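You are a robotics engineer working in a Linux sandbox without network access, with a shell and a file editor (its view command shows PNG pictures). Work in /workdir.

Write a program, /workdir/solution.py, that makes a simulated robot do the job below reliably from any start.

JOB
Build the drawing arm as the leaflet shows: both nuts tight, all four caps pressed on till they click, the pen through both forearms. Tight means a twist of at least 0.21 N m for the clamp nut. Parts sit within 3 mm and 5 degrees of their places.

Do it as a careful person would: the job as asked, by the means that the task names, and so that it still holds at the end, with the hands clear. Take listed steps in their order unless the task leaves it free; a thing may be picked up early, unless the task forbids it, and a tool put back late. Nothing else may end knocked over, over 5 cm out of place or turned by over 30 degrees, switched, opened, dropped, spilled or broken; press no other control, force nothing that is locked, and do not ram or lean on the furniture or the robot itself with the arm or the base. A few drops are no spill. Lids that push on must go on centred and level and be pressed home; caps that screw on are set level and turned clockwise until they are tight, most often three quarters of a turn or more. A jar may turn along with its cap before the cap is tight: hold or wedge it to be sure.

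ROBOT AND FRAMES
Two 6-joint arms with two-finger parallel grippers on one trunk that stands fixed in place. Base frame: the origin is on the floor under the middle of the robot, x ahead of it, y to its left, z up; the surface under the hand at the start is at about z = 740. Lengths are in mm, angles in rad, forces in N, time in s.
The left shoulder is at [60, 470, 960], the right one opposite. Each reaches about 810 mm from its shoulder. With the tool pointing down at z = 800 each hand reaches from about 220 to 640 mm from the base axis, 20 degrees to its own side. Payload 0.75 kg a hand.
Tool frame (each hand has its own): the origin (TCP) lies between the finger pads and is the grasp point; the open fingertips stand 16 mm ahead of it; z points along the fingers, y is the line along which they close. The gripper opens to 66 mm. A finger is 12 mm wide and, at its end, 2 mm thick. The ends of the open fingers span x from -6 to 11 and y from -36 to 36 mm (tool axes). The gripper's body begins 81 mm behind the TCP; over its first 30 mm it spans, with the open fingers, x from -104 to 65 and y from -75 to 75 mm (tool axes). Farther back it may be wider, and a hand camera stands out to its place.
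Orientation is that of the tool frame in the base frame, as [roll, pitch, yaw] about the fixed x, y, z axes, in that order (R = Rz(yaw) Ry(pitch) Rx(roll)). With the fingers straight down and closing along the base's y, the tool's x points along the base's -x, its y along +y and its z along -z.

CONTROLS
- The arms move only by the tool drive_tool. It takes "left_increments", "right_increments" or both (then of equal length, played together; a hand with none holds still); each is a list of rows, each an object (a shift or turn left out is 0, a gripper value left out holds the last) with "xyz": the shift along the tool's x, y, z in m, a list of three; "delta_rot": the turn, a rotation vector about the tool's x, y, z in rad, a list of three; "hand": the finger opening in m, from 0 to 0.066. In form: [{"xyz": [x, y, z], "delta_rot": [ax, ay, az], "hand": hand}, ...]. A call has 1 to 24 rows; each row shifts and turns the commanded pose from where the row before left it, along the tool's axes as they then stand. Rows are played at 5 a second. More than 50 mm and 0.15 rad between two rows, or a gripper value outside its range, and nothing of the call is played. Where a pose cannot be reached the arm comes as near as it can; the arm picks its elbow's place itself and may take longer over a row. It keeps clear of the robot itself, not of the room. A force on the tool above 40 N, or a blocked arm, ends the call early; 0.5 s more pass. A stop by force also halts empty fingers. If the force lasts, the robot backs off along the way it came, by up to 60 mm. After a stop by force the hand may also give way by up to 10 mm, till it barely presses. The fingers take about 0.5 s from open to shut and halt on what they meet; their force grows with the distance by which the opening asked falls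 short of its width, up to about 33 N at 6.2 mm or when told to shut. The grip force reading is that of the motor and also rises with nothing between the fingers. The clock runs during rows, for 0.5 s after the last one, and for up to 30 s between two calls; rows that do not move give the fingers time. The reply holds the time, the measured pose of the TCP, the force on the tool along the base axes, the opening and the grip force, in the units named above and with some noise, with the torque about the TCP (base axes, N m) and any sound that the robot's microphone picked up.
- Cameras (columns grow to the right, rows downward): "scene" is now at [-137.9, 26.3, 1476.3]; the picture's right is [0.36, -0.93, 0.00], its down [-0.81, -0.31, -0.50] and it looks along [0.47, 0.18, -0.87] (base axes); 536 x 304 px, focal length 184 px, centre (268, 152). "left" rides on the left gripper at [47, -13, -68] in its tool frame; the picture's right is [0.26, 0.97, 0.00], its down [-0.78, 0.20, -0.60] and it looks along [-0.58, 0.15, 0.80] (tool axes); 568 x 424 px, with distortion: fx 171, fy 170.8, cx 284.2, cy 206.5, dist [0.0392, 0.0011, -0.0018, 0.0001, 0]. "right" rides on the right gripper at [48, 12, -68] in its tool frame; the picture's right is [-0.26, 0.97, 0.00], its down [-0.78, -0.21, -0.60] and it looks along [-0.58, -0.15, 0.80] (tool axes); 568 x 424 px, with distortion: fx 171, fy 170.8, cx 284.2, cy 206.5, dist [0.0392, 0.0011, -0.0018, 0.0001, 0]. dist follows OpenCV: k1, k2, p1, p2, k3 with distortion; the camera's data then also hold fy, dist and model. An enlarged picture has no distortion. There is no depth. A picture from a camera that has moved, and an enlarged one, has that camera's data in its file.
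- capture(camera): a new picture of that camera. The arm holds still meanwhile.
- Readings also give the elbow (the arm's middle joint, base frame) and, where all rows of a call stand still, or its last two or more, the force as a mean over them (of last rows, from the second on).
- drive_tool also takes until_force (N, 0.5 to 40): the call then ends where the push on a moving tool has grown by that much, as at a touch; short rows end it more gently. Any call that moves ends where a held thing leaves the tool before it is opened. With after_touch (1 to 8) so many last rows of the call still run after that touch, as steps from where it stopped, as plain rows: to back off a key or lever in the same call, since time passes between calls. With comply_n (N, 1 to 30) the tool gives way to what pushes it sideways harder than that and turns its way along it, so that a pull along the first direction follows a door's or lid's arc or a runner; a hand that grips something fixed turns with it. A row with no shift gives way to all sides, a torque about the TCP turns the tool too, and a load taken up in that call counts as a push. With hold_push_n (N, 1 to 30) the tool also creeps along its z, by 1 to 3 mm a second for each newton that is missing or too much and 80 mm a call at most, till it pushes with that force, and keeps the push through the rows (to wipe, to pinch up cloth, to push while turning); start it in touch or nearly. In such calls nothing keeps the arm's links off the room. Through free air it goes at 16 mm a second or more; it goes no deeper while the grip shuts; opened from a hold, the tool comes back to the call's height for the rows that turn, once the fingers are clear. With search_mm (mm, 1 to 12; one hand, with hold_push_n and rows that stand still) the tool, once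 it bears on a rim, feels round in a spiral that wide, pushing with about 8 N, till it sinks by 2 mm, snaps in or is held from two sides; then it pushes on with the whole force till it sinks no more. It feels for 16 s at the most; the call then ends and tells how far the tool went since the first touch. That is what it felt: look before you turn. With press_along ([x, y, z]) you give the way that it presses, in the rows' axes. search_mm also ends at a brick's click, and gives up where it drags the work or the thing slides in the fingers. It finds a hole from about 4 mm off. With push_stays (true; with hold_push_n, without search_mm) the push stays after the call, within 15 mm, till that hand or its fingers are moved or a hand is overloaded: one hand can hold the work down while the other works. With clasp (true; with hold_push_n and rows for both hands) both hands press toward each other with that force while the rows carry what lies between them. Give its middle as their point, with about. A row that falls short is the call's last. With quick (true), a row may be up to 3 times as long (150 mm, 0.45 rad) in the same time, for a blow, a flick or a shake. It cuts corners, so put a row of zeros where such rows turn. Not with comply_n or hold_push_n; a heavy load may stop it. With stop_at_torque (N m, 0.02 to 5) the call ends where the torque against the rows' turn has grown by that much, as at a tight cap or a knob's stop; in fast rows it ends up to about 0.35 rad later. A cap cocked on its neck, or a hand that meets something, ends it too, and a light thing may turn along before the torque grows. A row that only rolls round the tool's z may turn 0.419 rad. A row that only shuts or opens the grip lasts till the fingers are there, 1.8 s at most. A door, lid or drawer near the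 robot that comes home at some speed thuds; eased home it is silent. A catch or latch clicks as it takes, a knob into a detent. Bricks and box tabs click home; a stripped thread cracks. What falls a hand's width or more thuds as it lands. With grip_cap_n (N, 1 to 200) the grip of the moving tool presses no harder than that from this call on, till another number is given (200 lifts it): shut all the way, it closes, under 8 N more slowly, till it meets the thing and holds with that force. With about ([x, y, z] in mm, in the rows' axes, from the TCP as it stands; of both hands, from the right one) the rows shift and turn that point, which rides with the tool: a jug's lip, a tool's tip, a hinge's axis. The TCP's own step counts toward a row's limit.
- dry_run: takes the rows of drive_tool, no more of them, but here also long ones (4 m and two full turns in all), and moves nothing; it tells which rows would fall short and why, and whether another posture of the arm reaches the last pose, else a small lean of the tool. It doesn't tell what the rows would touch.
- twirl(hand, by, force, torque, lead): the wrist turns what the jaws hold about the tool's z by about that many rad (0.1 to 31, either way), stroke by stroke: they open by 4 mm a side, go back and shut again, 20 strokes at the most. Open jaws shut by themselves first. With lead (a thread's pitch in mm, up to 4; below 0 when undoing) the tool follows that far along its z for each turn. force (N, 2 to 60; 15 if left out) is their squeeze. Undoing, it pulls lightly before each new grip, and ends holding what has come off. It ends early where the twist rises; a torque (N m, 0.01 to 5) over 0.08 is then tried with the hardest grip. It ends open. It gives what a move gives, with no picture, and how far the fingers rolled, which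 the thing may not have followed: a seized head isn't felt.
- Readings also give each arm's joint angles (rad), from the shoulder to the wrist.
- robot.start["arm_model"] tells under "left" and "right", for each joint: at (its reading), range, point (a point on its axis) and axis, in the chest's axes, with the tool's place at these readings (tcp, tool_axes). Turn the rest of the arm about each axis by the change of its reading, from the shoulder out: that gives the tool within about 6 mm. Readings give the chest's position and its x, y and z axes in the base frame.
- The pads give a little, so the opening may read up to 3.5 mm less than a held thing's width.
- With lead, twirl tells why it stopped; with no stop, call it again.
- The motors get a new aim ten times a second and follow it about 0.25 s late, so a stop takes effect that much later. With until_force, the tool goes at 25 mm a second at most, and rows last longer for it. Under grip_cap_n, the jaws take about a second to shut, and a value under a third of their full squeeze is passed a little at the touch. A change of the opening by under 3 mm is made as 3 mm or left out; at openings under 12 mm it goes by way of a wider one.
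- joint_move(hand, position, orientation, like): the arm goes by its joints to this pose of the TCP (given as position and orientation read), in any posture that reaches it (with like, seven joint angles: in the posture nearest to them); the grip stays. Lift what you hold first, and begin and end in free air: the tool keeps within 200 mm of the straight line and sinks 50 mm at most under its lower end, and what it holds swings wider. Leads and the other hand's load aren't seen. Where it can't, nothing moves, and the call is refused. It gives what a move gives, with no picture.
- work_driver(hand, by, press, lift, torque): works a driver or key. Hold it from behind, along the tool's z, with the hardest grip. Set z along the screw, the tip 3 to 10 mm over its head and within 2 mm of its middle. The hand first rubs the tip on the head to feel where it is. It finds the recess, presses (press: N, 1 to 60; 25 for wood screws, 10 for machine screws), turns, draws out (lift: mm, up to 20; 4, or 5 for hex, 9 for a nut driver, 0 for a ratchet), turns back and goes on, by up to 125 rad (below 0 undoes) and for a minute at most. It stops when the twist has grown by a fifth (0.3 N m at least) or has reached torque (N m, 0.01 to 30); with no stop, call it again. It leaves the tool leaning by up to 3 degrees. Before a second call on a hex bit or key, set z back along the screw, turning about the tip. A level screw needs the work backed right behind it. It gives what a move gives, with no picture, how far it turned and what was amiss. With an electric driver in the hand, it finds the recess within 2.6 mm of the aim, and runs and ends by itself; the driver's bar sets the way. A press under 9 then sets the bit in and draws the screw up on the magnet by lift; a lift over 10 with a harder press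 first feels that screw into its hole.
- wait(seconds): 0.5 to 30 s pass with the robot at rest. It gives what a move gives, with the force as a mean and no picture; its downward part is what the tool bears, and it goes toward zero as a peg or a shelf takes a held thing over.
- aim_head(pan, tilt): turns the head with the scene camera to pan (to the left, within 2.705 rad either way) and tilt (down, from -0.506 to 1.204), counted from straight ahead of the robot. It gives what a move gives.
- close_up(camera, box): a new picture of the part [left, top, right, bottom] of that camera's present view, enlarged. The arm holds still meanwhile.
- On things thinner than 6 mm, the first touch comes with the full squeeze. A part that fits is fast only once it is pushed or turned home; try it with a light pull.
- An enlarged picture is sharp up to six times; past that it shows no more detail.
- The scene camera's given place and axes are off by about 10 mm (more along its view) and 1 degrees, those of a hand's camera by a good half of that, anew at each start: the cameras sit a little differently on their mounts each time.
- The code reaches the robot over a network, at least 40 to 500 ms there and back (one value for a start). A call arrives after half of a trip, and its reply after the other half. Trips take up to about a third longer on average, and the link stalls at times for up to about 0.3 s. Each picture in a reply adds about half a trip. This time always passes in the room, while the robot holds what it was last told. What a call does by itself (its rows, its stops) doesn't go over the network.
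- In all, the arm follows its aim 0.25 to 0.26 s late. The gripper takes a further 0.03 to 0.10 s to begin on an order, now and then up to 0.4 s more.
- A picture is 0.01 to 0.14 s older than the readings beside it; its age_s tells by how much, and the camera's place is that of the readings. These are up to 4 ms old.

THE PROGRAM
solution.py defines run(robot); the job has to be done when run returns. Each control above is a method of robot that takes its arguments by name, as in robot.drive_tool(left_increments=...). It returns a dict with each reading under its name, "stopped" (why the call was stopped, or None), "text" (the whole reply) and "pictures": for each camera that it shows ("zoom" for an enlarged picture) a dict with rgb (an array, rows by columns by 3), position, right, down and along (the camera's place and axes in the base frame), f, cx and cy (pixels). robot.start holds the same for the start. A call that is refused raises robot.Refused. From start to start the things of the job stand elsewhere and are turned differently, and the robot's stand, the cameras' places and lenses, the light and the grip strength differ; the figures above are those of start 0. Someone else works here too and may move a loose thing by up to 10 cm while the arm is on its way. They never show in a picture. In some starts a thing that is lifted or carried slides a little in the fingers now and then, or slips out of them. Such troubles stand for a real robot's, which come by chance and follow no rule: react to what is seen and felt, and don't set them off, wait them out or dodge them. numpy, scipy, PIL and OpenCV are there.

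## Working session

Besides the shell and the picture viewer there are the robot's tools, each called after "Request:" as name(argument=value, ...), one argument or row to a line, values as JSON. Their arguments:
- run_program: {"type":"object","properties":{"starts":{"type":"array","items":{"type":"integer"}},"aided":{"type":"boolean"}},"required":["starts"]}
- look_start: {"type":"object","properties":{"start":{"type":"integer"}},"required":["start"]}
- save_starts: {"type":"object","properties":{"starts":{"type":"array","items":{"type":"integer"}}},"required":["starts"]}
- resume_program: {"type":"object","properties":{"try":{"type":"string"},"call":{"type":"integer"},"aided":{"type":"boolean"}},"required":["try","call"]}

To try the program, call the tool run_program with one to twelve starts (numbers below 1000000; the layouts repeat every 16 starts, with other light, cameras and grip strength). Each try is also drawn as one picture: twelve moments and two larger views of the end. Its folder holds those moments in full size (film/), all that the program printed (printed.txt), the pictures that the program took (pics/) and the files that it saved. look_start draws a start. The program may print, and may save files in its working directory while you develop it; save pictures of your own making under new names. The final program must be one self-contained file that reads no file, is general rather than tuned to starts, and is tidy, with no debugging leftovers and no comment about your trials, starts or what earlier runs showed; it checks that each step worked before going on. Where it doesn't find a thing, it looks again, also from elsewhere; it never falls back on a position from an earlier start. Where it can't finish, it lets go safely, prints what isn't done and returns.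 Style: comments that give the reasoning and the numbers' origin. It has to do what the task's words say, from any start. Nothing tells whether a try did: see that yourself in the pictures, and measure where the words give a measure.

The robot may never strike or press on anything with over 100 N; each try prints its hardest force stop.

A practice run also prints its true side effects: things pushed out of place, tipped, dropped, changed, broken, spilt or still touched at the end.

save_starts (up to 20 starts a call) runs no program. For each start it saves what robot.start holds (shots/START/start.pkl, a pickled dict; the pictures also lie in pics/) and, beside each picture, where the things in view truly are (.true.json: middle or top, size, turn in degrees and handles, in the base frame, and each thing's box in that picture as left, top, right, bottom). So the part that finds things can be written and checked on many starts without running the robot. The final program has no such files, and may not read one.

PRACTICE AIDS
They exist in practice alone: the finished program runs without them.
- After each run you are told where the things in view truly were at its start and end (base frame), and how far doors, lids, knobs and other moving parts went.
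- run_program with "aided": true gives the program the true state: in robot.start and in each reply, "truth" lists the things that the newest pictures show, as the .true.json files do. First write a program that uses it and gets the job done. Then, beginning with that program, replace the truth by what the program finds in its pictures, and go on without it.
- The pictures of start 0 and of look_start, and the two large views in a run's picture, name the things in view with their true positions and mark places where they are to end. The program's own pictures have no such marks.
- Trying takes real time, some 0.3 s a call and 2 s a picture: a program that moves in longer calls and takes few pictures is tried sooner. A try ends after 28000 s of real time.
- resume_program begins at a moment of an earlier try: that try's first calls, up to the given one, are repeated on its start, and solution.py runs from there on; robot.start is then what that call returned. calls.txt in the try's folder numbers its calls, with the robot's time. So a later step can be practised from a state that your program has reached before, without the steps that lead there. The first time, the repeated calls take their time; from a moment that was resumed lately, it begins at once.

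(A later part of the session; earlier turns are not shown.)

```bash
cd /workdir && cat src/c_kit.py src/e_calibrate.py && sed -n 98,106p src/d_arm.py
```

```text
# ----------------------------------------------------------------------------------------------
# The kit. Sizes were measured on close-ups of the parts. A part's frame has z up as it is built
# in, with the origin on its underside, on the axis of the hole that it is put on by.
# The base's frame has its origin under the plate's middle and x toward the studs.
# ----------------------------------------------------------------------------------------------

TABLE, MAT = 740.0, 750.0          # the table's top, and that of the mat which the kit lies on
STUD = np.array([67.0, 57.2])      # the left stud; the right side mirrors the left one
POCKET = np.array([52.7, 30.1])    # the left pocket's middle
SLATE_X = -76.2                    # the middle between the slate's guides
SHAFT_X = -10.0                    # a servo's shaft, from the servo's middle
UPPER, FORE = 65.0, 105.0          # from joint to joint on an upper arm and on a forearm


def base_shape():
    shape = Shape().box((-117.5, 117.5), (-100, 100), (2, 10), 0.8).box((90, 114), (-40, 40), (10, 22), 1.5)
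    for side in (1, -1):
        x, y = STUD * [1, side]
        shape.cylinder(x, y, 7, 10, 45.2).cylinder(x, y, 4, 45.2, 68.1).rim(x, y, 69, 3)
        pocket = shift(*POCKET * [1, side])
        shape.box((-23.4, 23.4), (-13.35, 13.35), (10, 22), 0.3, pocket, solid=False)
        for k in (1, -1):
            shape.line(*at(pocket, [(-20.4, k * 10.4, 22), (20.4, k * 10.4, 22)]), Z, -k * Y)
            shape.line(*at(pocket, [(k * 20.4, -10.4, 22), (k * 20.4, 10.4, 22)]), Z, -k * X)
            shape.join(Shape().box((-23.4, 23.4), (k * 10.4, k * 13.35), (10, 22), 0, pocket), edges=False)
            shape.join(Shape().box((k * 20.4, k * 23.4), (-13.35, 13.35), (10, 22), 0, pocket), edges=False)
            shape.box((SLATE_X + k * 28.8, SLATE_X + k * 33.8), (side * 30.2, side * 50), (10, 14), 0.3)
        shape.box((SLATE_X - 20, SLATE_X + 20), (side * 55.9, side * 60.9), (10, 14), 0.3)
    return shape


def servo_shape():
    def square(half, z):
        return at(flat(SHAFT_X, 0, z, np.pi / 4), [(half, half, 0), (-half, half, 0), (-half, -half, 0), (half, -half, 0)])

    shape = Shape(1).box((-20, 20), (-10, 10), (0, 36), 1)
    shape.join(Shape().cylinder(SHAFT_X, 0, 7.5, 36, 38), edges=False)  # black on black
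    shape.taper(square(3.7, 38), square(3.7, 51.1)).taper(square(3.7, 51.1), square(2.85, 52))
    shape.cylinder(SHAFT_X, 0, 2.85, 52, 59).rim(SHAFT_X, 0, 60, 1.85)
    for z, k in itertools.product((14.3, 25.3), (1, -1)):  # the purple band
        shape.line((-19, k * 10, z), (19, k * 10, z), k * Y, k * Y).line((k * 20, -9, z), (k * 20, 9, z), k * X, k * X)
    return shape


def upper_arm_shape():
    shape = Shape(1).box((-9, 9), (-9, 9), (0, 14), 0.3).box((9, UPPER), (-9, 9), (0, 8), 0.6)
    shape.cylinder(UPPER, 0, 9, 0, 8, 0.5).cylinder(UPPER, 0, 4, 8, 34.8).rim(UPPER, 0, 36, 2.8)
    for k in range(4):
        a, b, inward = at(turn(Z * k * np.pi / 2), [(3.9, -3.9, 14), (3.9, 3.9, 14), -X])
        shape.line(a, b, Z, inward)
    return shape


def forearm_shape(foot):
    shape = Shape(1).box((5, FORE - 8), (-7, 7), (0, 10), 0.8)
    shape.cylinder(0, 0, 9, 0, 10, 0.4).cylinder(FORE, 0, 11, 0, 10, 0.4)
    shape.rim(0, 0, 10, 4.2, hole=True, rounding=0.3).rim(FORE, 0, 10, 6, hole=True, rounding=0.3)
    return shape.cylinder(82.4, 0, 2.4, -40, 0, 0.8) if foot else shape


def cap_shape(radius):
    shape = Shape(1).cylinder(0, 0, radius, 0, 10.8).rim(0, 0, 7.6, radius).rim(0, 0, 0, 3.5, -1, hole=True)
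    shape.pieces[0] = np.vstack([shape.pieces[0], [0, 0, 13]])  # the dome's top
    return shape


def bush_shape(radius, hole, low, high, rounding):
    shape = Shape(1).cylinder(0, 0, radius, low, high, rounding)
    return shape.rim(0, 0, high, hole, hole=True, rounding=rounding).rim(0, 0, low, hole, -1, True, rounding)


def nut_shape():
    return bush_shape(13.95, 4.38, 4, 14, 0).cylinder(0, 0, 9, 0, 4).rim(0, 0, 0, 4.38, -1, hole=True)


def bar_shape():
    shape = Shape(1).box((-70, 70), (-9, 9), (0, 8), 0.4)
    return shape.rim(STUD[1], 0, 8, 4.6, hole=True).rim(-STUD[1], 0, 8, 4.6, hole=True)


def pen_shape():
    shape = Shape(1).cylinder(0, 0, 5.5, 12, 105, 1.0)
    shape.pieces.append(np.zeros((1, 3)))  # the tip
    return shape


BASE = base_shape()
MAT_SHAPE = Shape(6).box((-187, 172), (-430, 430), (-10, 0))  # in the frame of the base as it first stands
LEAFLET = Shape().box((192, 400), (-230, 230), (0, 300)).corners  # in the same frame, with room to spare

# Paints: hue (degrees), saturation and value, each from and to, with the mat's colour scaled to MAT_COLOUR.
MAT_COLOUR = np.array([105.0, 125.0, 140.0])
TEAL, PURPLE, GREEN = (160, 198, 0.43, 1, 0.2, 9), (250, 295, 0.3, 1, 0.15, 9), (105, 155, 0.3, 1, 0.15, 9)
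YELLOW, ORANGE, RED = (40, 62, 0.55, 1, 0.35, 9), (14, 33, 0.55, 1, 0.35, 9), (340, 372, 0.4, 1, 0.2, 9)
BLUE, BLACK, BRASS = (208, 235, 0.5, 1, 0.25, 9), (0, 360, 0, 0.3, 0, 0.43), (30, 62, 0.5, 1, 0.12, 9)
WHITE, GREY = (0, 360, 0, 0.16, 0.6, 9), (0, 360, 0, 0.14, 0.3, 9)

UPRIGHT, OVER = np.eye(4), turn(X * np.pi)
SIDES = [turn(X * np.pi / 2), turn(-X * np.pi / 2)]
ENDS = [turn(Y * np.pi / 2), turn(-Y * np.pi / 2)]


class Kind:
    """What is known about one kind of part.

    rests: the ways it can lie. fold: how many turns about its z look alike (24 for round parts).
    grips: (middle of the pads, line of closing, width, cost). stand: (height it is kept at, the stand's shape).
    marks: (paint, points that show it) to find the part by, where that is not simply its one paint at its middle.
    """

    def __init__(self, name, count, shape, paints, rests, fold, grips, stand=None, marks=()):
        self.name, self.count, self.shape, self.paints = name, count, shape, paints
        self.rests, self.fold, self.grips, self.stand, self.marks = rests, fold, grips, stand, marks
        self.middle = (shape.corners.min(0) + shape.corners.max(0)) / 2
        self.radius = float(np.linalg.norm(shape.corners - self.middle, axis=1).max())
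        self.alike = [turn(Z * 2 * np.pi * k / fold) for k in range(fold)]

    def lying(self, rest, x, y, level, yaw):
        """Its pose when it lies on a level with its middle at x, y."""
        pose = turn(Z * yaw) @ rest
        return frame([*([x, y] - at(pose, self.middle)[:2]), level - at(pose, self.shape.corners)[:, 2].min()]) @ pose


def along(places, height, width, lever=60):
    """Grips across a long part. The farther from its hole, the more a push on it turns the part in the fingers."""
    return [((x, 0, height), Y, width, abs(x) / 60 + max(abs(x) - lever, 0) / 8) for x in places]


FOREARM_GRIPS = along([22, 38, 54], 6, 14, 18) + [((0, 0, 7), turn(Z * a)[:3, 1], 18, abs(a)) for a in (0, -0.2, 0.2, -0.4, 0.4)]


def sleepers(places, length):
    shape = Shape(3)
    for x in places:
        shape.box((x - 5, x + 5), (-length / 2, length / 2), (-8, -0.5))
    return 8.0, shape


SERVO = Kind('servo', 2, servo_shape(), [PURPLE, BLACK, BRASS], [UPRIGHT] + SIDES + ENDS, 1,
             along([0, 8], 20, 20) + [((0, 0, 20), X, 40, 0.2), ((0, 0, 27), X, 40, 0.4), ((0, 0, 27), Y, 20, 0.4), ((8, 0, 27), Y, 20, 0.5)],
             marks=[(BRASS, [(SHAFT_X, 0, z) for z in (43, 47, 51, 55)]),
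                    (PURPLE, [(k * x, k * y, 20) for x, y in ((20, 0), (10, 10), (-10, 10)) for k in (1, -1)])])
SLATE = Kind('slate', 1, Shape().box((-55, 55), (-28, 28), (0, 6), 0.6), [WHITE], [UPRIGHT], 2,
             along([0, -12, 12], 5.5, 56), sleepers((-35, 35), 68))
BAR = Kind('clamp bar', 1, bar_shape(), [GREY], [UPRIGHT], 2, along([0, -15, 15, -44, 44], 5.5, 18, 30), sleepers((-30, 30), 32))
NUT = Kind('nut', 2, nut_shape(), [PURPLE], [UPRIGHT, OVER, SIDES[0]], 24, [((0, 0, 7.5), Y, 28, 0)])
UPPER_ARM = Kind('upper arm', 2, upper_arm_shape(), [YELLOW], [UPRIGHT, turn(Y * 0.33) @ OVER] + SIDES, 1,
                 along([0], 7, 18) + along([18, 32, 46], 5.5, 18, 13) + [((0, 0, 10.5), Y, 18, 0.15), ((UPPER, 0, 25), X, 8, 4.5)])
SHAFT_CAP = Kind('shaft cap', 2, cap_shape(9), [GREEN], [UPRIGHT, OVER, SIDES[0]], 24, [((0, 0, 6.5), Y, 18, 0)])
RING = Kind('ring', 2, bush_shape(9, 4.2, 0, 10, 0.4), [WHITE], [UPRIGHT, SIDES[0]], 24, [((0, 0, 5.5), Y, 18, 0)])
FOOTED = Kind('footed forearm', 1, forearm_shape(True), [BLUE], [UPRIGHT, OVER] + SIDES, 1,
              FOREARM_GRIPS + [((82.4, 0, -22), X, 4.8, 4.5)],
              (40.0, Shape(3).cylinder(0, 0, 8, -40, -0.5).cylinder(0, 0, 3.5, -0.5, 10)))
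PLAIN = Kind('plain forearm', 1, forearm_shape(False), [ORANGE], [UPRIGHT], 1,
             FOREARM_GRIPS, sleepers((23, 83), 32))
ELBOW_CAP = Kind('elbow cap', 2, cap_shape(7.5), [RED], [UPRIGHT, OVER, SIDES[0]], 24, [((0, 0, 6.5), Y, 15, 0)])
PEN = Kind('pen', 1, pen_shape(), [GREEN], [UPRIGHT, SIDES[0]], 24, [((0, 0, 88), Y, 11, 0), ((0, 0, 76), Y, 11, 0.3)],
           (0.0, Shape(3).box((-17, 17), (-17, 17), (0, 36))), [(GREEN, [(0, 0, z) for z in (45, 70, 95)])])
STAND_DEPTH = {FOOTED: 10.5, PEN: 36.0}  # these two stay upright only on their stands, which they go into this deep
KINDS = [SERVO, SLATE, BAR, NUT, UPPER_ARM, SHAFT_CAP, RING, FOOTED, PLAIN, ELBOW_CAP, PEN]


@functools.lru_cache(None)
def fingers_shape(opening):
    """Both fingers in the tool's frame: a wedge at the tip, and a thicker root behind it."""
    shape = Shape(2)
    for side in (1, -1):
        def section(z, x0, x1, thickness):
            inner, outer = side * (opening / 2 + 0.2), side * (opening / 2 + 0.2 + thickness)
            return [(x0, inner, z), (x1, inner, z), (x1, outer, z), (x0, outer, z)]
        shape.taper(section(16, -1.6, 8.2, 2.5), section(-35, -11.3, 21.2, 13.7))
        shape.taper(section(-35, -11.3, 27, 15), section(-55, -16, 31, 20))
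        shape.taper(section(-55, -16, 31, 20), section(-81, -20, 22, 20))
    return shape


# The gripper's body within the bounds that the robot's description gives: the fingers' rail, the
# bracket on the -x side, and the hand's camera on its stalk.
PALM_BOXES = [((-25, 25), (-79, 79), (-115, -81)), ((-104, -25), (-26, 26), (-150, -83)),
              ((25, 64), (-26, 26), (-95, -58)), ((-45, 45), (-45, 45), (-230, -115))]
PALM = functools.reduce(lambda shape, box: shape.box(*box), PALM_BOXES, Shape(5))
PALM_POINTS = np.array([point for box in PALM_BOXES
                        for point in itertools.product(*(np.linspace(a, b, int((b - a) / 14) + 2) for a, b in box))
                        if any(value in ends for value, ends in zip(point, box))])
PAD = np.array([3.4, 0, 12])  # the point of the pads that a part is gripped at
# ----------------------------------------------------------------------------------------------
# Calibration. The readings are some degrees off, but nearly all of that is a fixed error in each
# joint's zero, in the arm's foot and in the camera's mount. The base serves as the target.
# ----------------------------------------------------------------------------------------------

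def sight_base(view, guess, doubt):
    """The base's pose in one picture, whose camera may be off by doubt (1: some 30 mm and 4 degrees)."""
    shape, eye = BASE, view.pose[:3, 3]
    tries = []
    for roll, scale in itertools.product((0, -0.05, 0.05), repeat=2):
        pose = view.pose @ turn(Z * roll * doubt) @ inv(view.pose) @ guess
        tries.append(slide(view, shape, frame((pose[:3, 3] - eye) * scale * doubt) @ pose, 50 * doubt, level=False))
    pose = max(tries, key=lambda found: found[0])[1]
    return fit([(view, shape, np.eye(4), ())], pose, (30, 30, 30, 0.1, 0.1, 0.1), (16, 12, 8, 4, 3))


def calibration_poses(arm, base, count):
    """Views of the base from high enough to be safe, as unlike one another in the joints as can be."""
    random, found = np.random.default_rng(0), []
    for _ in range(6000):
        place = base[:3, 3] + random.uniform([-260, -150, 150], [60, 330, 240]) * [1, arm.sign, 1]
        lean = turn(Z * random.uniform(-np.pi, np.pi))[:3, 0] * random.uniform(0, 0.75)
        pose = frame(place) @ turn(lean) @ turn(Z * random.uniform(-np.pi, np.pi)) @ DOWN
        x, y, z = at(inv(pose @ arm.mount) @ base, [30, 0, 10])
        # The upper part of a hand's picture is free of fingers.
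        if abs(x) < 0.6 * z and -0.75 * z < y < -0.15 * z and z < 400 and place[0] > 250 and arm.strain(pose) < 0.9:
            found.append(arm.angles_for(pose))
    found = np.array(found)
    spread = found / found.std(0)
    chosen = [0]
    while len(chosen) < count:
        chosen.append(int(np.linalg.norm(spread[:, None] - spread[chosen], axis=2).min(1).argmax()))
    return sorted(found[chosen], key=lambda angles: angles[5])


def solve_calibration(arms, sightings, guess):
    """Fits the arms' errors and the base's place to (arm, joint angles, base as seen by the camera, information)."""
    # The errors to be expected, from the robot's description: foot, camera mount, joint zeros.
    usual = np.r_[3, 3, 3, 0.01, 0.01, 0.005, 6, 6, 8, 0.01, 0.01, 0.01, [0.03] * 6]
    floor = np.diag(np.square([0.2, 0.2, 0.2, 0.001, 0.001, 0.001]))  # what this error model leaves unexplained
    weights = [np.linalg.cholesky(inv(inv(information) + floor)).T for *_, information in sightings]

    def apply(x):
        for arm, errors in zip(arms, x[3:].reshape(len(arms), -1) * usual):
            arm.foot = frame(arm.chain.shoulder) @ untwist(errors[:6]) @ frame(-arm.chain.shoulder)
            arm.mount, arm.zero = arm.given_mount @ untwist(errors[6:12]), errors[12:]
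        return flat(guess[0, 3] + 30 * x[0], guess[1, 3] + 30 * x[1], MAT, yaw_of(guess) + 0.1 * x[2])

    def misses(x):
        back = inv(apply(x))
        return np.concatenate([x] + [weight @ twist(back @ arm.pose_at(angles) @ arm.mount @ seen)
                                     for (arm, angles, seen, _), weight in zip(sightings, weights)])

    start = least_squares(misses, np.zeros(3 + 18 * len(arms)), max_nfev=8).x
    result = least_squares(misses, start, loss='soft_l1', f_scale=2.0, max_nfev=15)
    return apply(result.x), np.linalg.norm(result.fun[len(start):].reshape(-1, 6), axis=1)

    def __init__(self, link, side):
        self.link, self.side, self.sign = link, side, 1 if side == 'left' else -1
        start = link.robot.start
        self.chain = Chain(start['arm_model'][side], frame(start['chest position'], np.array(start['chest axes']).T))
        self.lens = start['pictures'][side]
        self.given_mount = inv(self.read()) @ camera_pose(self.lens)
        # What the calibration finds: where the arm's foot and camera sit, and each joint's zero.
        self.foot, self.mount, self.zero = np.eye(4), self.given_mount, np.zeros(6)
```

```bash
cd /workdir && cat src/f_world.py
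```

```text
# ----------------------------------------------------------------------------------------------
# The world: where everything is believed to be, and how parts are found in pictures.
# ----------------------------------------------------------------------------------------------

class Part:
    def __init__(self, kind, pose):
        self.kind, self.shape, self.pose = kind, kind.shape, pose
        self.seated = False

    @property
    def middle(self):
        return at(self.pose, self.kind.middle)


class World:
    def __init__(self, base):
        self.base, self.mat = base, base
        self.parts = []
        self.stands = {}  # for each kind that is kept on a stand, its pose there
        self.failed = []  # poses of a hand at which something went wrong
        self.refuted = []  # (kind, place) where a closer look found no such part

    def loose(self):
        return [part for part in self.parts if not part.seated]

    def akin(self, part):
        """The other parts that have a part's paint."""
        return [other for other in self.parts if other is not part and other.kind.paints[0] == part.kind.paints[0]]

    def riders(self):
        """The parts on the base, as things that hide it."""
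        return [(part.shape, part.pose, 1.0) for part in self.parts if part.seated]

    def move_base(self, pose):
        for part in self.parts:
            if part.seated:
                part.pose = pose @ inv(self.base) @ part.pose
        self.base = pose

    def level(self, points, margin=0.0):
        """The height of the table, the mat, the base's plate or the slate on it under each point."""
        x, y, _ = at(inv(self.mat), points).T
        (x0, y0, _), (x1, y1, _) = MAT_SHAPE.corners.min(0) - margin, MAT_SHAPE.corners.max(0) + margin
        heights = np.where((x > x0) & (x < x1) & (y > y0) & (y < y1), MAT, TABLE)
        decks = [(self.base, (117.5, 100), 10)] + [(part.pose, (55, 28), 16) for part in self.parts if part.seated and part.kind is SLATE]
        for pose, half, height in decks:
            heights = np.where((np.abs(at(inv(pose), points)[..., :2]) < np.array(half) + margin).all(-1), MAT + height, heights)
        return heights

    def in_bounds(self, point):
        """Whether a point is on the table, and before or beside the leaflet, whose drawings have the parts' colours."""
        x, y, _ = at(inv(self.mat), point)
        return -265 < x < (188 if abs(y) < 270 else 260) and -640 < y < 560

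    def oddness(self, kind, pose):
        """What to take off the likeness of an unusual pose: not upright, in the part's stand, or in the air beside it."""
        odd = 0.04 * (tilt_of(pose) > 0.5)
        if kind in self.stands:
            stand = self.stands[kind]
            if tilt_of(pose) < 0.1 and abs(pose[2, 3] - stand[2, 3]) < 3.5:
                odd += 0.08 * (norm(at(pose, kind.middle) - at(stand, kind.middle)) > (6 if kind is PEN else kind.radius / 2))
            else:
                odd += 0.08 * kind.stand[1].holds(at(inv(stand) @ pose, kind.shape.edges[:, :3]), -0.5)
        return odd

    def solids(self, *without):
        return ([(BASE, self.base)] + [(kind.stand[1], pose) for kind, pose in self.stands.items()]
                + [(part.shape, part.pose) for part in self.parts if part not in without])

    def blockers(self, point, *without):
        """What may hide things near a point."""
        return [(shape, pose, -0.3) for shape, pose in self.solids(*without)
                if np.linalg.norm(at(pose, shape.corners)[:, :2] - point[:2], axis=1).min() < 120]


def mat_gain(view, base):
    """What brings this camera's colours to the standard ones, from the mat on both sides of the base."""
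    pixel = view.project(at(base, [(x, k * y, 0) for x in range(-150, 151, 15) for y in (112, 125) for k in (1, -1)]))
    pixel = pixel[view.inside(pixel)]
    return MAT_COLOUR / view.sample(pixel[None])[0]


def likeness(view, kind, pose, blockers):
    """How well a pose explains a picture, up to 1: edges where they should be, and the paint inside them only."""
    _, pixel, normal, outline = edge_samples(view, kind.shape, pose, blockers)
    scale = view.f / max(at(inv(view.pose) @ pose, kind.middle)[2], 20)
    aside = max(2.0, scale) * normal
    for shape, shape_pose, _ in [(kind.shape, pose, 0), *view.blockers]:
        outline &= ~view.shows(pixel + aside, shape, shape_pose)
    if outline.sum() < 10:
        return 0.0
    place, strength = edge_candidates(view, pixel, normal, 4)
    edges = np.average(((strength > 0.05) & (np.abs(place) < max(1.0, 0.3 * scale))).any(1), weights=1 + outline)
    mask = view.painted(*kind.paints).astype(np.float32)
    inner, outer = (view.sample((pixel + k * aside)[None, outline], mask).mean() for k in (-1, 1))
    score = 0.6 * edges + 0.25 * inner + 0.15 * (1 - outer)
    for paint, points in kind.marks:
        points, eye = np.array(points, float), view.pose[:3, 3]
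        shown = ~kind.shape.hides(points, at(inv(pose), eye), -6) & view.inside(view.project(at(pose, points)))
        for other, other_pose, margin in [*view.blockers, *blockers]:
            shown &= ~other.hides(at(inv(other_pose) @ pose, points), at(inv(other_pose), eye), margin)
        if shown.any():
            share = view.sample(view.project(at(pose, points[None, shown])), view.painted(paint).astype(np.float32)).mean()
            score -= max(0.2 - share, 0)
    return float(score)


def refine(views, kind, pose, blockers, lift=1.0, lean=0.01, reaches=(8, 4, 3)):
    """Fits a part that rests; lift (mm) and lean (rad) are the doubts of its height and its tilt."""
    pivot = frame(at(pose, kind.middle))
    offset = inv(pivot) @ pose
    pivot, _, _ = fit([(view, kind.shape, offset, blockers) for view in views], pivot, (8, 8, lift, lean, lean, 0.2), reaches)
    return pivot @ offset


Patch = collections.namedtuple('Patch', 'pixel point sample')  # its middle, the point of the part there, some of its pixels


def patches(view, world, kind):
    """The patches of a kind's paint that could be one of its parts by their size."""
    found = []
    for paint, points in kind.marks or [(kind.paints[0], [kind.middle])]:
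        point, masks = np.mean(points, 0), [view.painted(paint)]
        middle = view.on_level(view.size / 2, MAT)
        depth = np.clip(at(inv(view.pose), middle)[2], 100, 900)
        scale, highest = view.f / depth, view.f / max(depth - 80, 60)  # px a mm on the mat, and on top of what is built
        if paint in (WHITE, GREY):
            # The table is nearly white too: keep what is brighter than its surroundings.
            value = view.hsv[..., 2]
            masks.append(masks[0] & (value > 1.08 * cv2.blur(value, (int(2.6 * kind.radius * scale),) * 2)))
        least = 15 if len(kind.marks) > 1 else 3 * kind.radius  # mm2
        for mask in masks:
            mask = cv2.morphologyEx(mask, cv2.MORPH_OPEN, np.ones((max(3, int(1.5 * scale) | 1),) * 2))
            _, labels, stats, pixels = cv2.connectedComponentsWithStats(mask)
            for label, ((_, _, width, height, area), pixel) in list(enumerate(zip(stats, pixels)))[1:]:
                if (area > least * scale ** 2 and max(width, height) < 3 * kind.radius * highest
                        and world.in_bounds(view.on_level(pixel, MAT + max(point[2], 5)))
                        and all(norm(pixel - other.pixel) > 4 * scale for other in found)):
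                    found.append(Patch(pixel, point, np.argwhere(labels == label)[::area // 150 + 1, ::-1]))
    return found


def guesses(view, world, kind, pixel, point):
    """Every way that a part may lie with that point behind a pixel. At first the long parts are on their stands."""
    poses, shelved = [], kind.stand and not world.parts
    for rest in kind.rests[:1] if shelved else kind.rests:
        upright = abs(rest[2, 2]) > 0.99
        height = at(kind.lying(rest, 0, 0, 0, 0), point)[2]
        levels = {float(world.level(view.on_level(pixel, level + height))) for level in (TABLE, MAT, MAT + 10)}
        if kind.stand and rest is UPRIGHT:
            on_stand = MAT + kind.stand[0] + kind.shape.corners[:, 2].min()
            levels = {on_stand} if shelved else levels | {on_stand}
        for level, yaw in itertools.product(levels, np.arange(0, 2 * np.pi / (kind.fold if upright else 1), np.pi / 12)):
            pose = kind.lying(rest, 0, 0, level, yaw)
            poses.append(frame(view.on_level(pixel, level + height) - at(pose, point)) @ pose)
    # A part that lies over the mat's edge leans down toward the table.
    spot, compass = view.on_level(pixel, MAT + 10), np.array([X, Y, -X, -Y]) @ world.mat[:3, :3].T
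    slope = np.minimum(world.level(spot + kind.radius * compass), MAT) @ compass
    if norm(slope) > 1 and not shelved:
        lean = turn(0.28 * cross(unit(slope), Z))
        poses += [frame(at(pose, point)) @ lean @ frame(-at(pose, point)) @ pose for pose in poses]
    return poses


def propped(view, terrain, kind, pixel, point):
    """How a part may lie on or against other things with that point behind a pixel: tilted until it is lowest."""
    body = kind.shape.edges[::len(kind.shape.edges) // 70, :3] - point
    spots = view.on_level(pixel, np.arange(TABLE, MAT + 110, 1.5)[:, None])

    def dropped(axes, near):
        """Where along the line of sight it meets the ground, nearest to a given place: (its middle's height, place, axes)."""
        points = (spots[:, None] + body @ axes.T).reshape(-1, 3)
        free = (points[:, 2] > terrain.under(points, 0) - 0.8).reshape(len(spots), -1).all(1)
        stops = np.r_[np.flatnonzero(free[1:] & ~free[:-1]) + 1, len(spots) - 1 if not free[-1] else free.argmax()]
        place = stops[np.abs(stops - near).argmin()]
        return spots[place, 2] + axes[2] @ (kind.middle - point), place, axes

    poses = []
    for rest in kind.rests:
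        for yaw in np.arange(0, 2 * np.pi / (kind.fold if abs(rest[2, 2]) > 0.99 else 1), np.pi / 12):
            for found in {found[1]: found for found in (dropped((turn(Z * yaw) @ rest)[:3, :3], near) for near in (0, len(spots)))}.values():
                poses.append(frame(spots[found[1]] - found[2] @ point, found[2]))
                for step in (0.4, 0.2, 0.1, 0.05):
                    tilts = [step * np.array([x, y, 0]) for x in (0, -1, 1) for y in (0, -1, 1)]
                    found = min((dropped(turn(tilt)[:3, :3] @ found[2], found[1]) for tilt in tilts), key=score_of)
                poses.append(frame(spots[found[1]] - found[2] @ point, found[2]))
    return poses


def explained(view, world, patch, part, without):
    """The share of a patch in which a part would show, and nothing else stands before it."""
    eye, rays = view.pose[:3, 3], view.rays(patch.sample)
    shown = part.shape.hides(at(inv(part.pose), eye + 3000 * rays), at(inv(part.pose), eye), 1.0)
    near = eye + rays * at(inv(view.pose) @ part.pose, part.shape.corners)[:, 2].min()
    for shape, pose, _ in world.blockers(part.middle, part, *without):
        shown &= ~shape.hides(at(inv(pose), near), at(inv(pose), eye), -1.5)
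    return shown.mean()


def identify(view, world, kind, patch, without=()):
    """The likeliest pose of a part that shows as a patch: (likeness, pose)."""
    def judged(score, pose):
        return score - 0.6 * max(0.85 - explained(view, world, patch, Part(kind, pose), without), 0), pose

    found = [judged(*recognise(view, world, kind, guesses(view, world, kind, *patch[:2]), without))]
    if found[0][0] < 0.85 and world.parts:  # it may have fallen onto something
        poses = propped(view, Terrain(world, *without), kind, *patch[:2])
        blockers = world.blockers(at(poses[0], kind.middle), *without)
        slid = sorted((judged(*slide(view, kind.shape, pose, 5 + 0.3 * kind.radius, blockers)) for pose in poses), key=score_of)
        for _, pose in slid[-10:]:
            pose = loosely(view, kind, pose, blockers)
            found.append(judged(likeness(view, kind, pose, blockers) - world.oddness(kind, pose) - 0.04, pose))
    return max(found, key=score_of)


def loosely(view, kind, pose, blockers):
    """Fits a part that may lean by any angle."""
    for _ in range(2):
        pose = refine([view], kind, slide(view, kind.shape, pose, 0.2 * kind.radius, blockers)[1], blockers, 3, 0.2, (16, 12, 8, 4, 3))
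    return pose


def claimed(view, world, patch, parts):
    """Whether a patch shows one of these parts."""
    return any(explained(view, world, patch, part, ()) > 0.7 for part in parts)


def recognise(view, world, kind, poses, without=()):
    """The best of some guesses at a part's pose, fitted to a picture: (likeness, pose)."""
    blockers = world.blockers(at(poses[0], kind.middle), *without)
    slid = [slide(view, kind.shape, pose, 5 + 0.3 * kind.radius, blockers) for pose in poses]
    found, tried = [], []
    for _, pose in sorted(slid, key=score_of, reverse=True):
        # The best two guesses for each way of lying and each height are worth a fit.
        if sum(norm(pose[2] / [1, 1, 1, 40] - other) < 0.1 for other in tried) < 2:
            tried.append(pose[2] / [1, 1, 1, 40])
            pose = refine([view], kind, pose, blockers)
            found.append((likeness(view, kind, pose, blockers) - world.oddness(kind, pose), pose))
    score, pose = max(found, key=score_of)
    if 0.3 < score < 0.8 or score > 0.5 and np.ptp(world.level(at(pose, kind.shape.corners), 4)) > 0:  # over an edge, perhaps
        pose = loosely(view, kind, pose, blockers)
        found.append((likeness(view, kind, pose, blockers) - world.oddness(kind, pose) - 0.04, pose))
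    return max(found, key=score_of)


def find_parts(view, world):
    """The loose parts in a picture of the whole mat, as many of each kind as are still to be built in."""
    seated, parts = [part for part in world.parts if part.seated], []

    def rank(found):
        return found[0] - 0.2 * sum(kind is found[1].kind and norm(place - found[1].middle) < 10 for kind, place in world.refuted)

    # Most parts have stayed where they were, and what was known of those is kept.
    known = []
    for part in world.loose():
        score, pose = recognise(view, world, part.kind, [part.pose], [part])
        if norm(at(pose, part.kind.middle) - part.middle) < 5:
            known.append((score + 0.08, part))
    sure = [found[1] for found in known if rank(found) > 0.85]
    # The kinds with a plain paint of their own come first, so that their patches need not be tried for the others.
    for kind in (UPPER_ARM, FOOTED, PLAIN, ELBOW_CAP, SHAFT_CAP, PEN, NUT, SLATE, BAR, SERVO, RING):
        wanted = kind.count - sum(part.kind is kind for part in seated)
        found = [(score, part) for score, part in known if part.kind is kind]
        if sum(part.kind is kind for part in sure) < wanted:
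            unsure = [part for part in world.loose() if part not in sure]
            fits = [identify(view, world, kind, patch, unsure)
                    for patch in patches(view, world, kind) if not claimed(view, world, patch, seated + parts + sure)]
            found += [(score, Part(kind, pose)) for score, pose in fits]
        for score, part in sorted(found, key=rank, reverse=True):
            least = 0.7 if kind in (NUT, SHAFT_CAP) else 0.55  # the servos' band and the pen share their paints
            twin = any(view.shows(view.project([part.middle]), other.shape, other.pose)[0] or norm(other.middle - part.middle) < 8
                       for other in parts if other.kind is kind or part not in sure)
            if wanted and rank((score, part)) > least and not twin:
                part.score = score
                parts.append(part)
                wanted -= 1
    return parts
```

```bash
cd /workdir && cat src/g_plan.py
```

```text
# ----------------------------------------------------------------------------------------------
# Planning. The hand comes straight down on everything, so a map of heights tells where it fits.
# ----------------------------------------------------------------------------------------------

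MOST_LEAN = rad(53)   # of the hand from the vertical
STACK = 43.5          # an upper arm, the two layers on its pin and a cap that is not yet home
STAND_OFF = 32.0      # how far back from a pinch the level hand comes down
PINCH_HEIGHT = 950.0  # where the wrist changes from bent down to bent up


class Terrain:
    """The height of what stands on the table, in cells of 1 mm."""

    CORNER = np.array([100.0, -800.0])

    def __init__(self, world, *without):
        self.heights, self.grown = np.full((1500, 760), TABLE, np.float32), {}
        self.failed = world.failed
        pieces = [at(pose, piece) for shape, pose in [(MAT_SHAPE, world.mat)] + world.solids(*without)
                  for piece in shape.pieces]
        pieces.append(at(world.mat, LEAFLET))
        for part in world.loose():
            if part.kind in STAND_DEPTH and part not in without and tilt_of(part.pose) < 0.2:  # a touch tips it off its stand
                pieces += [(at(part.pose, piece)[:, None] + 6 * np.array([X, Y, -X, -Y])).reshape(-1, 3) for piece in part.shape.pieces]
        for piece in sorted(pieces, key=lambda piece: piece[:, 2].max()):
            outline = cv2.convexHull(np.round((piece[:, :2] - self.CORNER) * 8).astype(np.int32))
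            cv2.fillConvexPoly(self.heights, outline, float(piece[:, 2].max()), shift=3)

    def under(self, points, margin):
        """The greatest height within a margin of each point."""
        if margin not in self.grown:
            self.grown[margin] = cv2.dilate(self.heights, cv2.getStructuringElement(cv2.MORPH_ELLIPSE, (2 * margin + 1,) * 2))
        u, v = np.clip(np.round(points[:, :2] - self.CORNER).astype(int), 0, [759, 1499]).T
        return self.grown[margin][v, u]

    def room(self, points, margin):
        return float((points[:, 2] - self.under(points, margin)).min())

    def misgivings(self, tool, width, opening):
        """The cost of a narrow place for the fingers, and of a pose like one that has failed before."""
        narrow = [self.room(at(tool, finger_points(round(span))), margin) < 0 for span, margin in ((width, 5), (opening, 5), (width, 3))]
        return 0.3 * sum(narrow) + sum(norm(gap(tool, other) / [25, 25, 25, 0.4, 0.4, 0.4]) < 1 for other in self.failed)

    def opening_for(self, tool, width):
        """The widest useful opening with which the hand fits round something here, or None."""
        if self.room(at(tool, PALM_POINTS), 7) > 4 and self.room(at(tool, finger_points(round(width))), 1) > 0.9:
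            for spare in (16, 11, 7):
                opening = min(round(width + spare), 66)
                if self.room(at(tool, finger_points(opening)), 2) > 0.9:
                    return opening
        return None


@functools.lru_cache(None)
def finger_points(opening):
    return fingers_shape(opening).edges[:, :3]


Grasp = collections.namedtuple('Grasp', 'tool middle width cost')  # tool and middle in the part's frame
Stance = collections.namedtuple('Stance', 'cost tool opening pose')  # the hand's pose, and the part's with it
Move = collections.namedtuple('Move', 'cost arm grasp take put stopover', defaults=[None])  # stopover: how it then lies


@functools.lru_cache(None)
def grasps_of(kind):
    """Every way to hold a part: at each of its grips, from all round the line of closing, more or less deep."""
    found, points = [], kind.shape.edges[:, :3]
    for (middle, line, width, cost), angle, back in itertools.product(kind.grips, np.arange(72) * np.pi / 36, (0, 1.6, 3.2)):
        approach = turn(line * angle)[:3, :3] @ -Z
        for closing in (line, -line):
            axes = np.array([cross(closing, approach), closing, approach]).T
            # A nut is held on the axis that the hand turns about, and as upright as can be.
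            tool = frame(middle - axes @ (PAD * [kind is not NUT, 1, 1] + [0, 0, back]), axes)
            local = at(inv(tool), points)
            if not fingers_shape(round(width + 1.4)).holds(local, 0) and not PALM.holds(local, 4):
                found.append(Grasp(tool, np.array(middle, float), width, cost + 0.12 * back + 6 * (kind is NUT) * abs(wrap(angle))))
    return found


def near_trunk(tool):
    """Whether the robot would hold the hand back from its own body; the bounds are from dry runs."""
    if tool[0, 3] > 420:
        return False
    x, _, z = at(tool, PALM_POINTS).T
    return bool((x < np.where(z < 838, 210, 176)).any())


def stance_cost(arm, tool):
    """How awkward a pose of the hand is, or infinity where it is out of reach."""
    lean = math.acos(min(-tool[2, 2], 1))
    if lean > MOST_LEAN or abs(tool[2, 1]) > 0.3:
        return np.inf
    strain = arm.strain(tool)
    if strain >= 1 or near_trunk(tool):
        return np.inf
    # The camera measures best across its line of sight, so that line should be steep.
    slant = math.acos(-unit(tool[:3, :3] @ (PAD - arm.mount[:3, 3]))[2])
    return 0.7 * strain ** 2 + 0.8 * strain ** 4 + 0.7 * lean ** 2 + max(slant - 0.5, 0) ** 2 + 2 * abs(tool[2, 1])


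def options(arm, grasp, poses):
    costs = ((stance_cost(arm, pose @ grasp.tool), pose) for pose in poses)
    return sorted((option for option in costs if option[0] < np.inf), key=lambda option: option[0])


def best_stance(terrain, grasp, choices):
    """The cheapest of the options at which the hand fits; room to open wide is worth something."""
    best = None
    for cost, pose in choices:
        if best and cost >= best.cost:
            break
        opening = terrain.opening_for(pose @ grasp.tool, grasp.width)
        if opening:
            cost += 0.04 * (min(grasp.width + 16, 66) - opening) + terrain.misgivings(pose @ grasp.tool, grasp.width, opening)
            if not best or cost < best.cost:
                best = Stance(cost, pose @ grasp.tool, opening, pose)
    return best


def plan_move(arms, terrain, kind, starts, goals):
    """The cheapest way for one hand to carry a part from one of these poses to one of those, or None."""
    starts, goals = ([pose @ alike for pose in poses for alike in kind.alike] for poses in (starts, goals))
    ups = [np.unique(np.round([pose[2, :3] for pose in poses], 2), axis=0) for poses in (starts, goals)]
    candidates = []
    for grasp in grasps_of(kind):
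        if all((-up @ grasp.tool[:3, 2]).max() > math.cos(MOST_LEAN) for up in ups):
            for arm in arms:
                takes = options(arm, grasp, starts)
                puts = takes and options(arm, grasp, goals)
                if puts:
                    candidates.append((grasp.cost + takes[0][0] + puts[0][0], arm, grasp, takes, puts))
    best = None
    for least, arm, grasp, takes, puts in sorted(candidates, key=lambda candidate: candidate[0]):
        if best and least >= best.cost:
            break
        take = best_stance(terrain, grasp, takes)
        put = take and best_stance(terrain, grasp, puts)
        if put and (not best or grasp.cost + take.cost + put.cost < best.cost):
            best = Move(grasp.cost + take.cost + put.cost, arm, grasp, take, put)
    return best


def plan_carry(arms, terrain, part, goals):
    """A move for a part as it lies. At the arm's full reach a long part is taken askew; it rolls square in the grip."""
    move = plan_move(arms, terrain, part.kind, [part.pose], goals)
    if move is None and part.kind.fold < 24:
        axis = frame([0, 0, part.kind.grips[0][0][2]])
        rolled = [part.pose @ axis @ turn(X * roll) @ inv(axis) for roll in (-0.22, -0.16, -0.1, 0.1, 0.16, 0.22)]
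        move = plan_move(arms, terrain, part.kind, rolled, goals)
    return move


def free_spots(arms, world, terrain, part, keep_out, reach):
    """Level places with so many mm of room all round, the handiest for both arms first."""
    grid = np.array([(x, y, 0.0) for x in range(265, 600, 15) for y in range(-405, 406, 15)])
    grid[:, 2] = world.level(grid)
    rim = [world.level(grid + reach * turn(Z * k * np.pi / 4)[:3, 0]) == grid[:, 2] for k in range(8)]
    safe = [world.in_bounds(spot - 50 * X) for spot in grid]  # well back from the table's edge
    grid = grid[np.all(rim, 0) & safe & (grid[:, 2] <= MAT + 10) & (terrain.under(grid, reach) < grid[:, 2] + 1) & ~keep_out(grid, reach)]
    far = np.max([np.linalg.norm(grid - arm.chain.shoulder, axis=1) for arm in arms], 0)
    spots = []
    for spot in grid[np.argsort(far + 0.3 * np.linalg.norm(grid - part.middle, axis=1))]:
        if all(norm(spot - other) > 50 for other in spots):
            spots.append(spot)
    return spots[:12]


def nowhere(points, margin):
    return np.zeros(len(points), bool)


def plan_stopover(arms, world, part, seats, keep_out=nowhere):
    """A move that puts a part down more upright, or where a hand can take it on to its seat: (cost of both, move)."""
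    kind, terrain, best = part.kind, Terrain(world, part), (np.inf, None)
    spots = free_spots(arms, world, terrain, part, keep_out, min(int(kind.radius) + 16, 34))

    def lies_free(pose):
        points = at(pose, kind.shape.edges[::3, :3])
        level = world.level(points, 4)
        return np.ptp(np.r_[level, world.level(points, -4)]) == 0 and terrain.under(points, 8).max() < level[0] + 1 and not keep_out(points, 8).any()

    def places(rest):
        """For each spot, the poses in which the part may lie there in this way, and those to let it go in.

        A small part that is being turned over is let go 0.2 rad short of it and falls the rest, which spares the hand some lean.
        """
        axis = cross(part.pose[2, :3], rest[2, :3])
        short = rest @ turn(0.2 * unit(axis)) if norm(axis) > 0.8 and not kind.stand else rest
        yaws = np.arange(0, 2 * np.pi / (kind.fold if abs(short[2, 2]) > 0.99 else 1), np.pi / 6)
        if kind in STAND_DEPTH and rest is UPRIGHT:
            return [[(world.stands[kind] @ turn(Z * yaw),) * 2 for yaw in yaws if abs(wrap(yaw)) < 0.6]] if kind in world.stands else []
        pairs = [[(kind.lying(rest, *spot, yaw), kind.lying(short, *spot, yaw)) for yaw in yaws] for spot in spots
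                 if rest is not OVER or norm(spot - part.middle) > 40]
        return list(filter(None, ([pair for pair in choices if lies_free(pair[0])] for choices in pairs)))

    def onward(pose):
        """The cost of the rest of the way: to the seat, or at least to an upright stopover."""
        move = seats and plan_move(arms, terrain, kind, [pose], seats)
        if move or abs(pose[2, 2]) > 0.9:
            return move.cost if move else 8.0
        move = plan_move(arms, terrain, kind, [pose], [pose for pose, _ in sum(upright[:2], [])][::3])
        return move.cost + 3 if move else 12.0

    # One grip turns a part by a quarter turn at most, and only where the hand has room to lean both ways.
    # So a part that is upside down, or lies awkwardly, goes onto its side, or to a handier place, first.
    upright = places(UPRIGHT)
    for rest in sorted(kind.rests, key=tilt_of):
        for count, pairs in enumerate(upright if rest is UPRIGHT else places(rest)):
            if count >= 2 and best[0] < 4 or count >= 5 and best[0] < 8 or count >= 8:
                break
            for pose, goal in pairs:
                move = plan_carry(arms, terrain, part, [goal])
                if move and move.cost < best[0]:
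                    best = min(best, (move.cost + onward(pose), move._replace(stopover=pose)), key=score_of)
        if best[1]:
            break
    return best


def plan_pinch(arms, world, upper):
    """An arm and a nearly level pose of its hand, with one finger under an upper arm's end and the other over the cap there.

    The hand dips just enough for its body to clear the mat. The lower finger then meets the end's near rim and the
    upper one the dome's far side, and the line between the two is square to the pads.
    """
    stack = [part for part in world.parts if norm((part.pose[:3, 3] - at(upper.pose, UPPER * X))[:2]) < 8 and part.seated]
    whole, beneath, choices = Terrain(world), Terrain(world, upper, *stack), []
    for heading, dip, side in itertools.product(rad(np.arange(-60, 61, 15)), rad(np.arange(15, 32, 4)), (1, -1)):
        outward, _, up = (turn(Z * heading) @ turn(-Y * dip))[:3, :3].T
        rim = UPPER * X + 9 * turn(Z * heading)[:3, 0]
        middle = rim + up * (up @ (UPPER * X + STACK * Z - rim) / 2 + 0.5)  # an upper arm lifts more freely than it sinks
        tool = upper.pose @ frame(middle, np.array([cross(outward, side * up), side * up, -outward]).T) @ frame(-PAD) @ shift(z=8)
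        ready = tool @ shift(z=-STAND_OFF)
        room = min(min(terrain.room(at(pose, PALM_POINTS), 10), terrain.room(at(pose, finger_points(66)), 4))
                   for terrain, pose in ((beneath, tool), (whole, ready)))
        if room > 8 and not near_trunk(shift(x=-15) @ ready):
            for arm in arms:
                strain = max(arm.strain(pose, -1) for pose in (tool, ready, shift(z=PINCH_HEIGHT - ready[2, 3]) @ ready))
                choices.append((strain + 2 * dip + 0.5 * abs(heading) + whole.misgivings(ready, 66, 66) + 9 * (strain > 1), arm, tool))
    if not choices or min(choices, key=score_of)[0] > 9:
        raise Trouble('no hand gets round the elbow')
    return min(choices, key=score_of)[1:]
```

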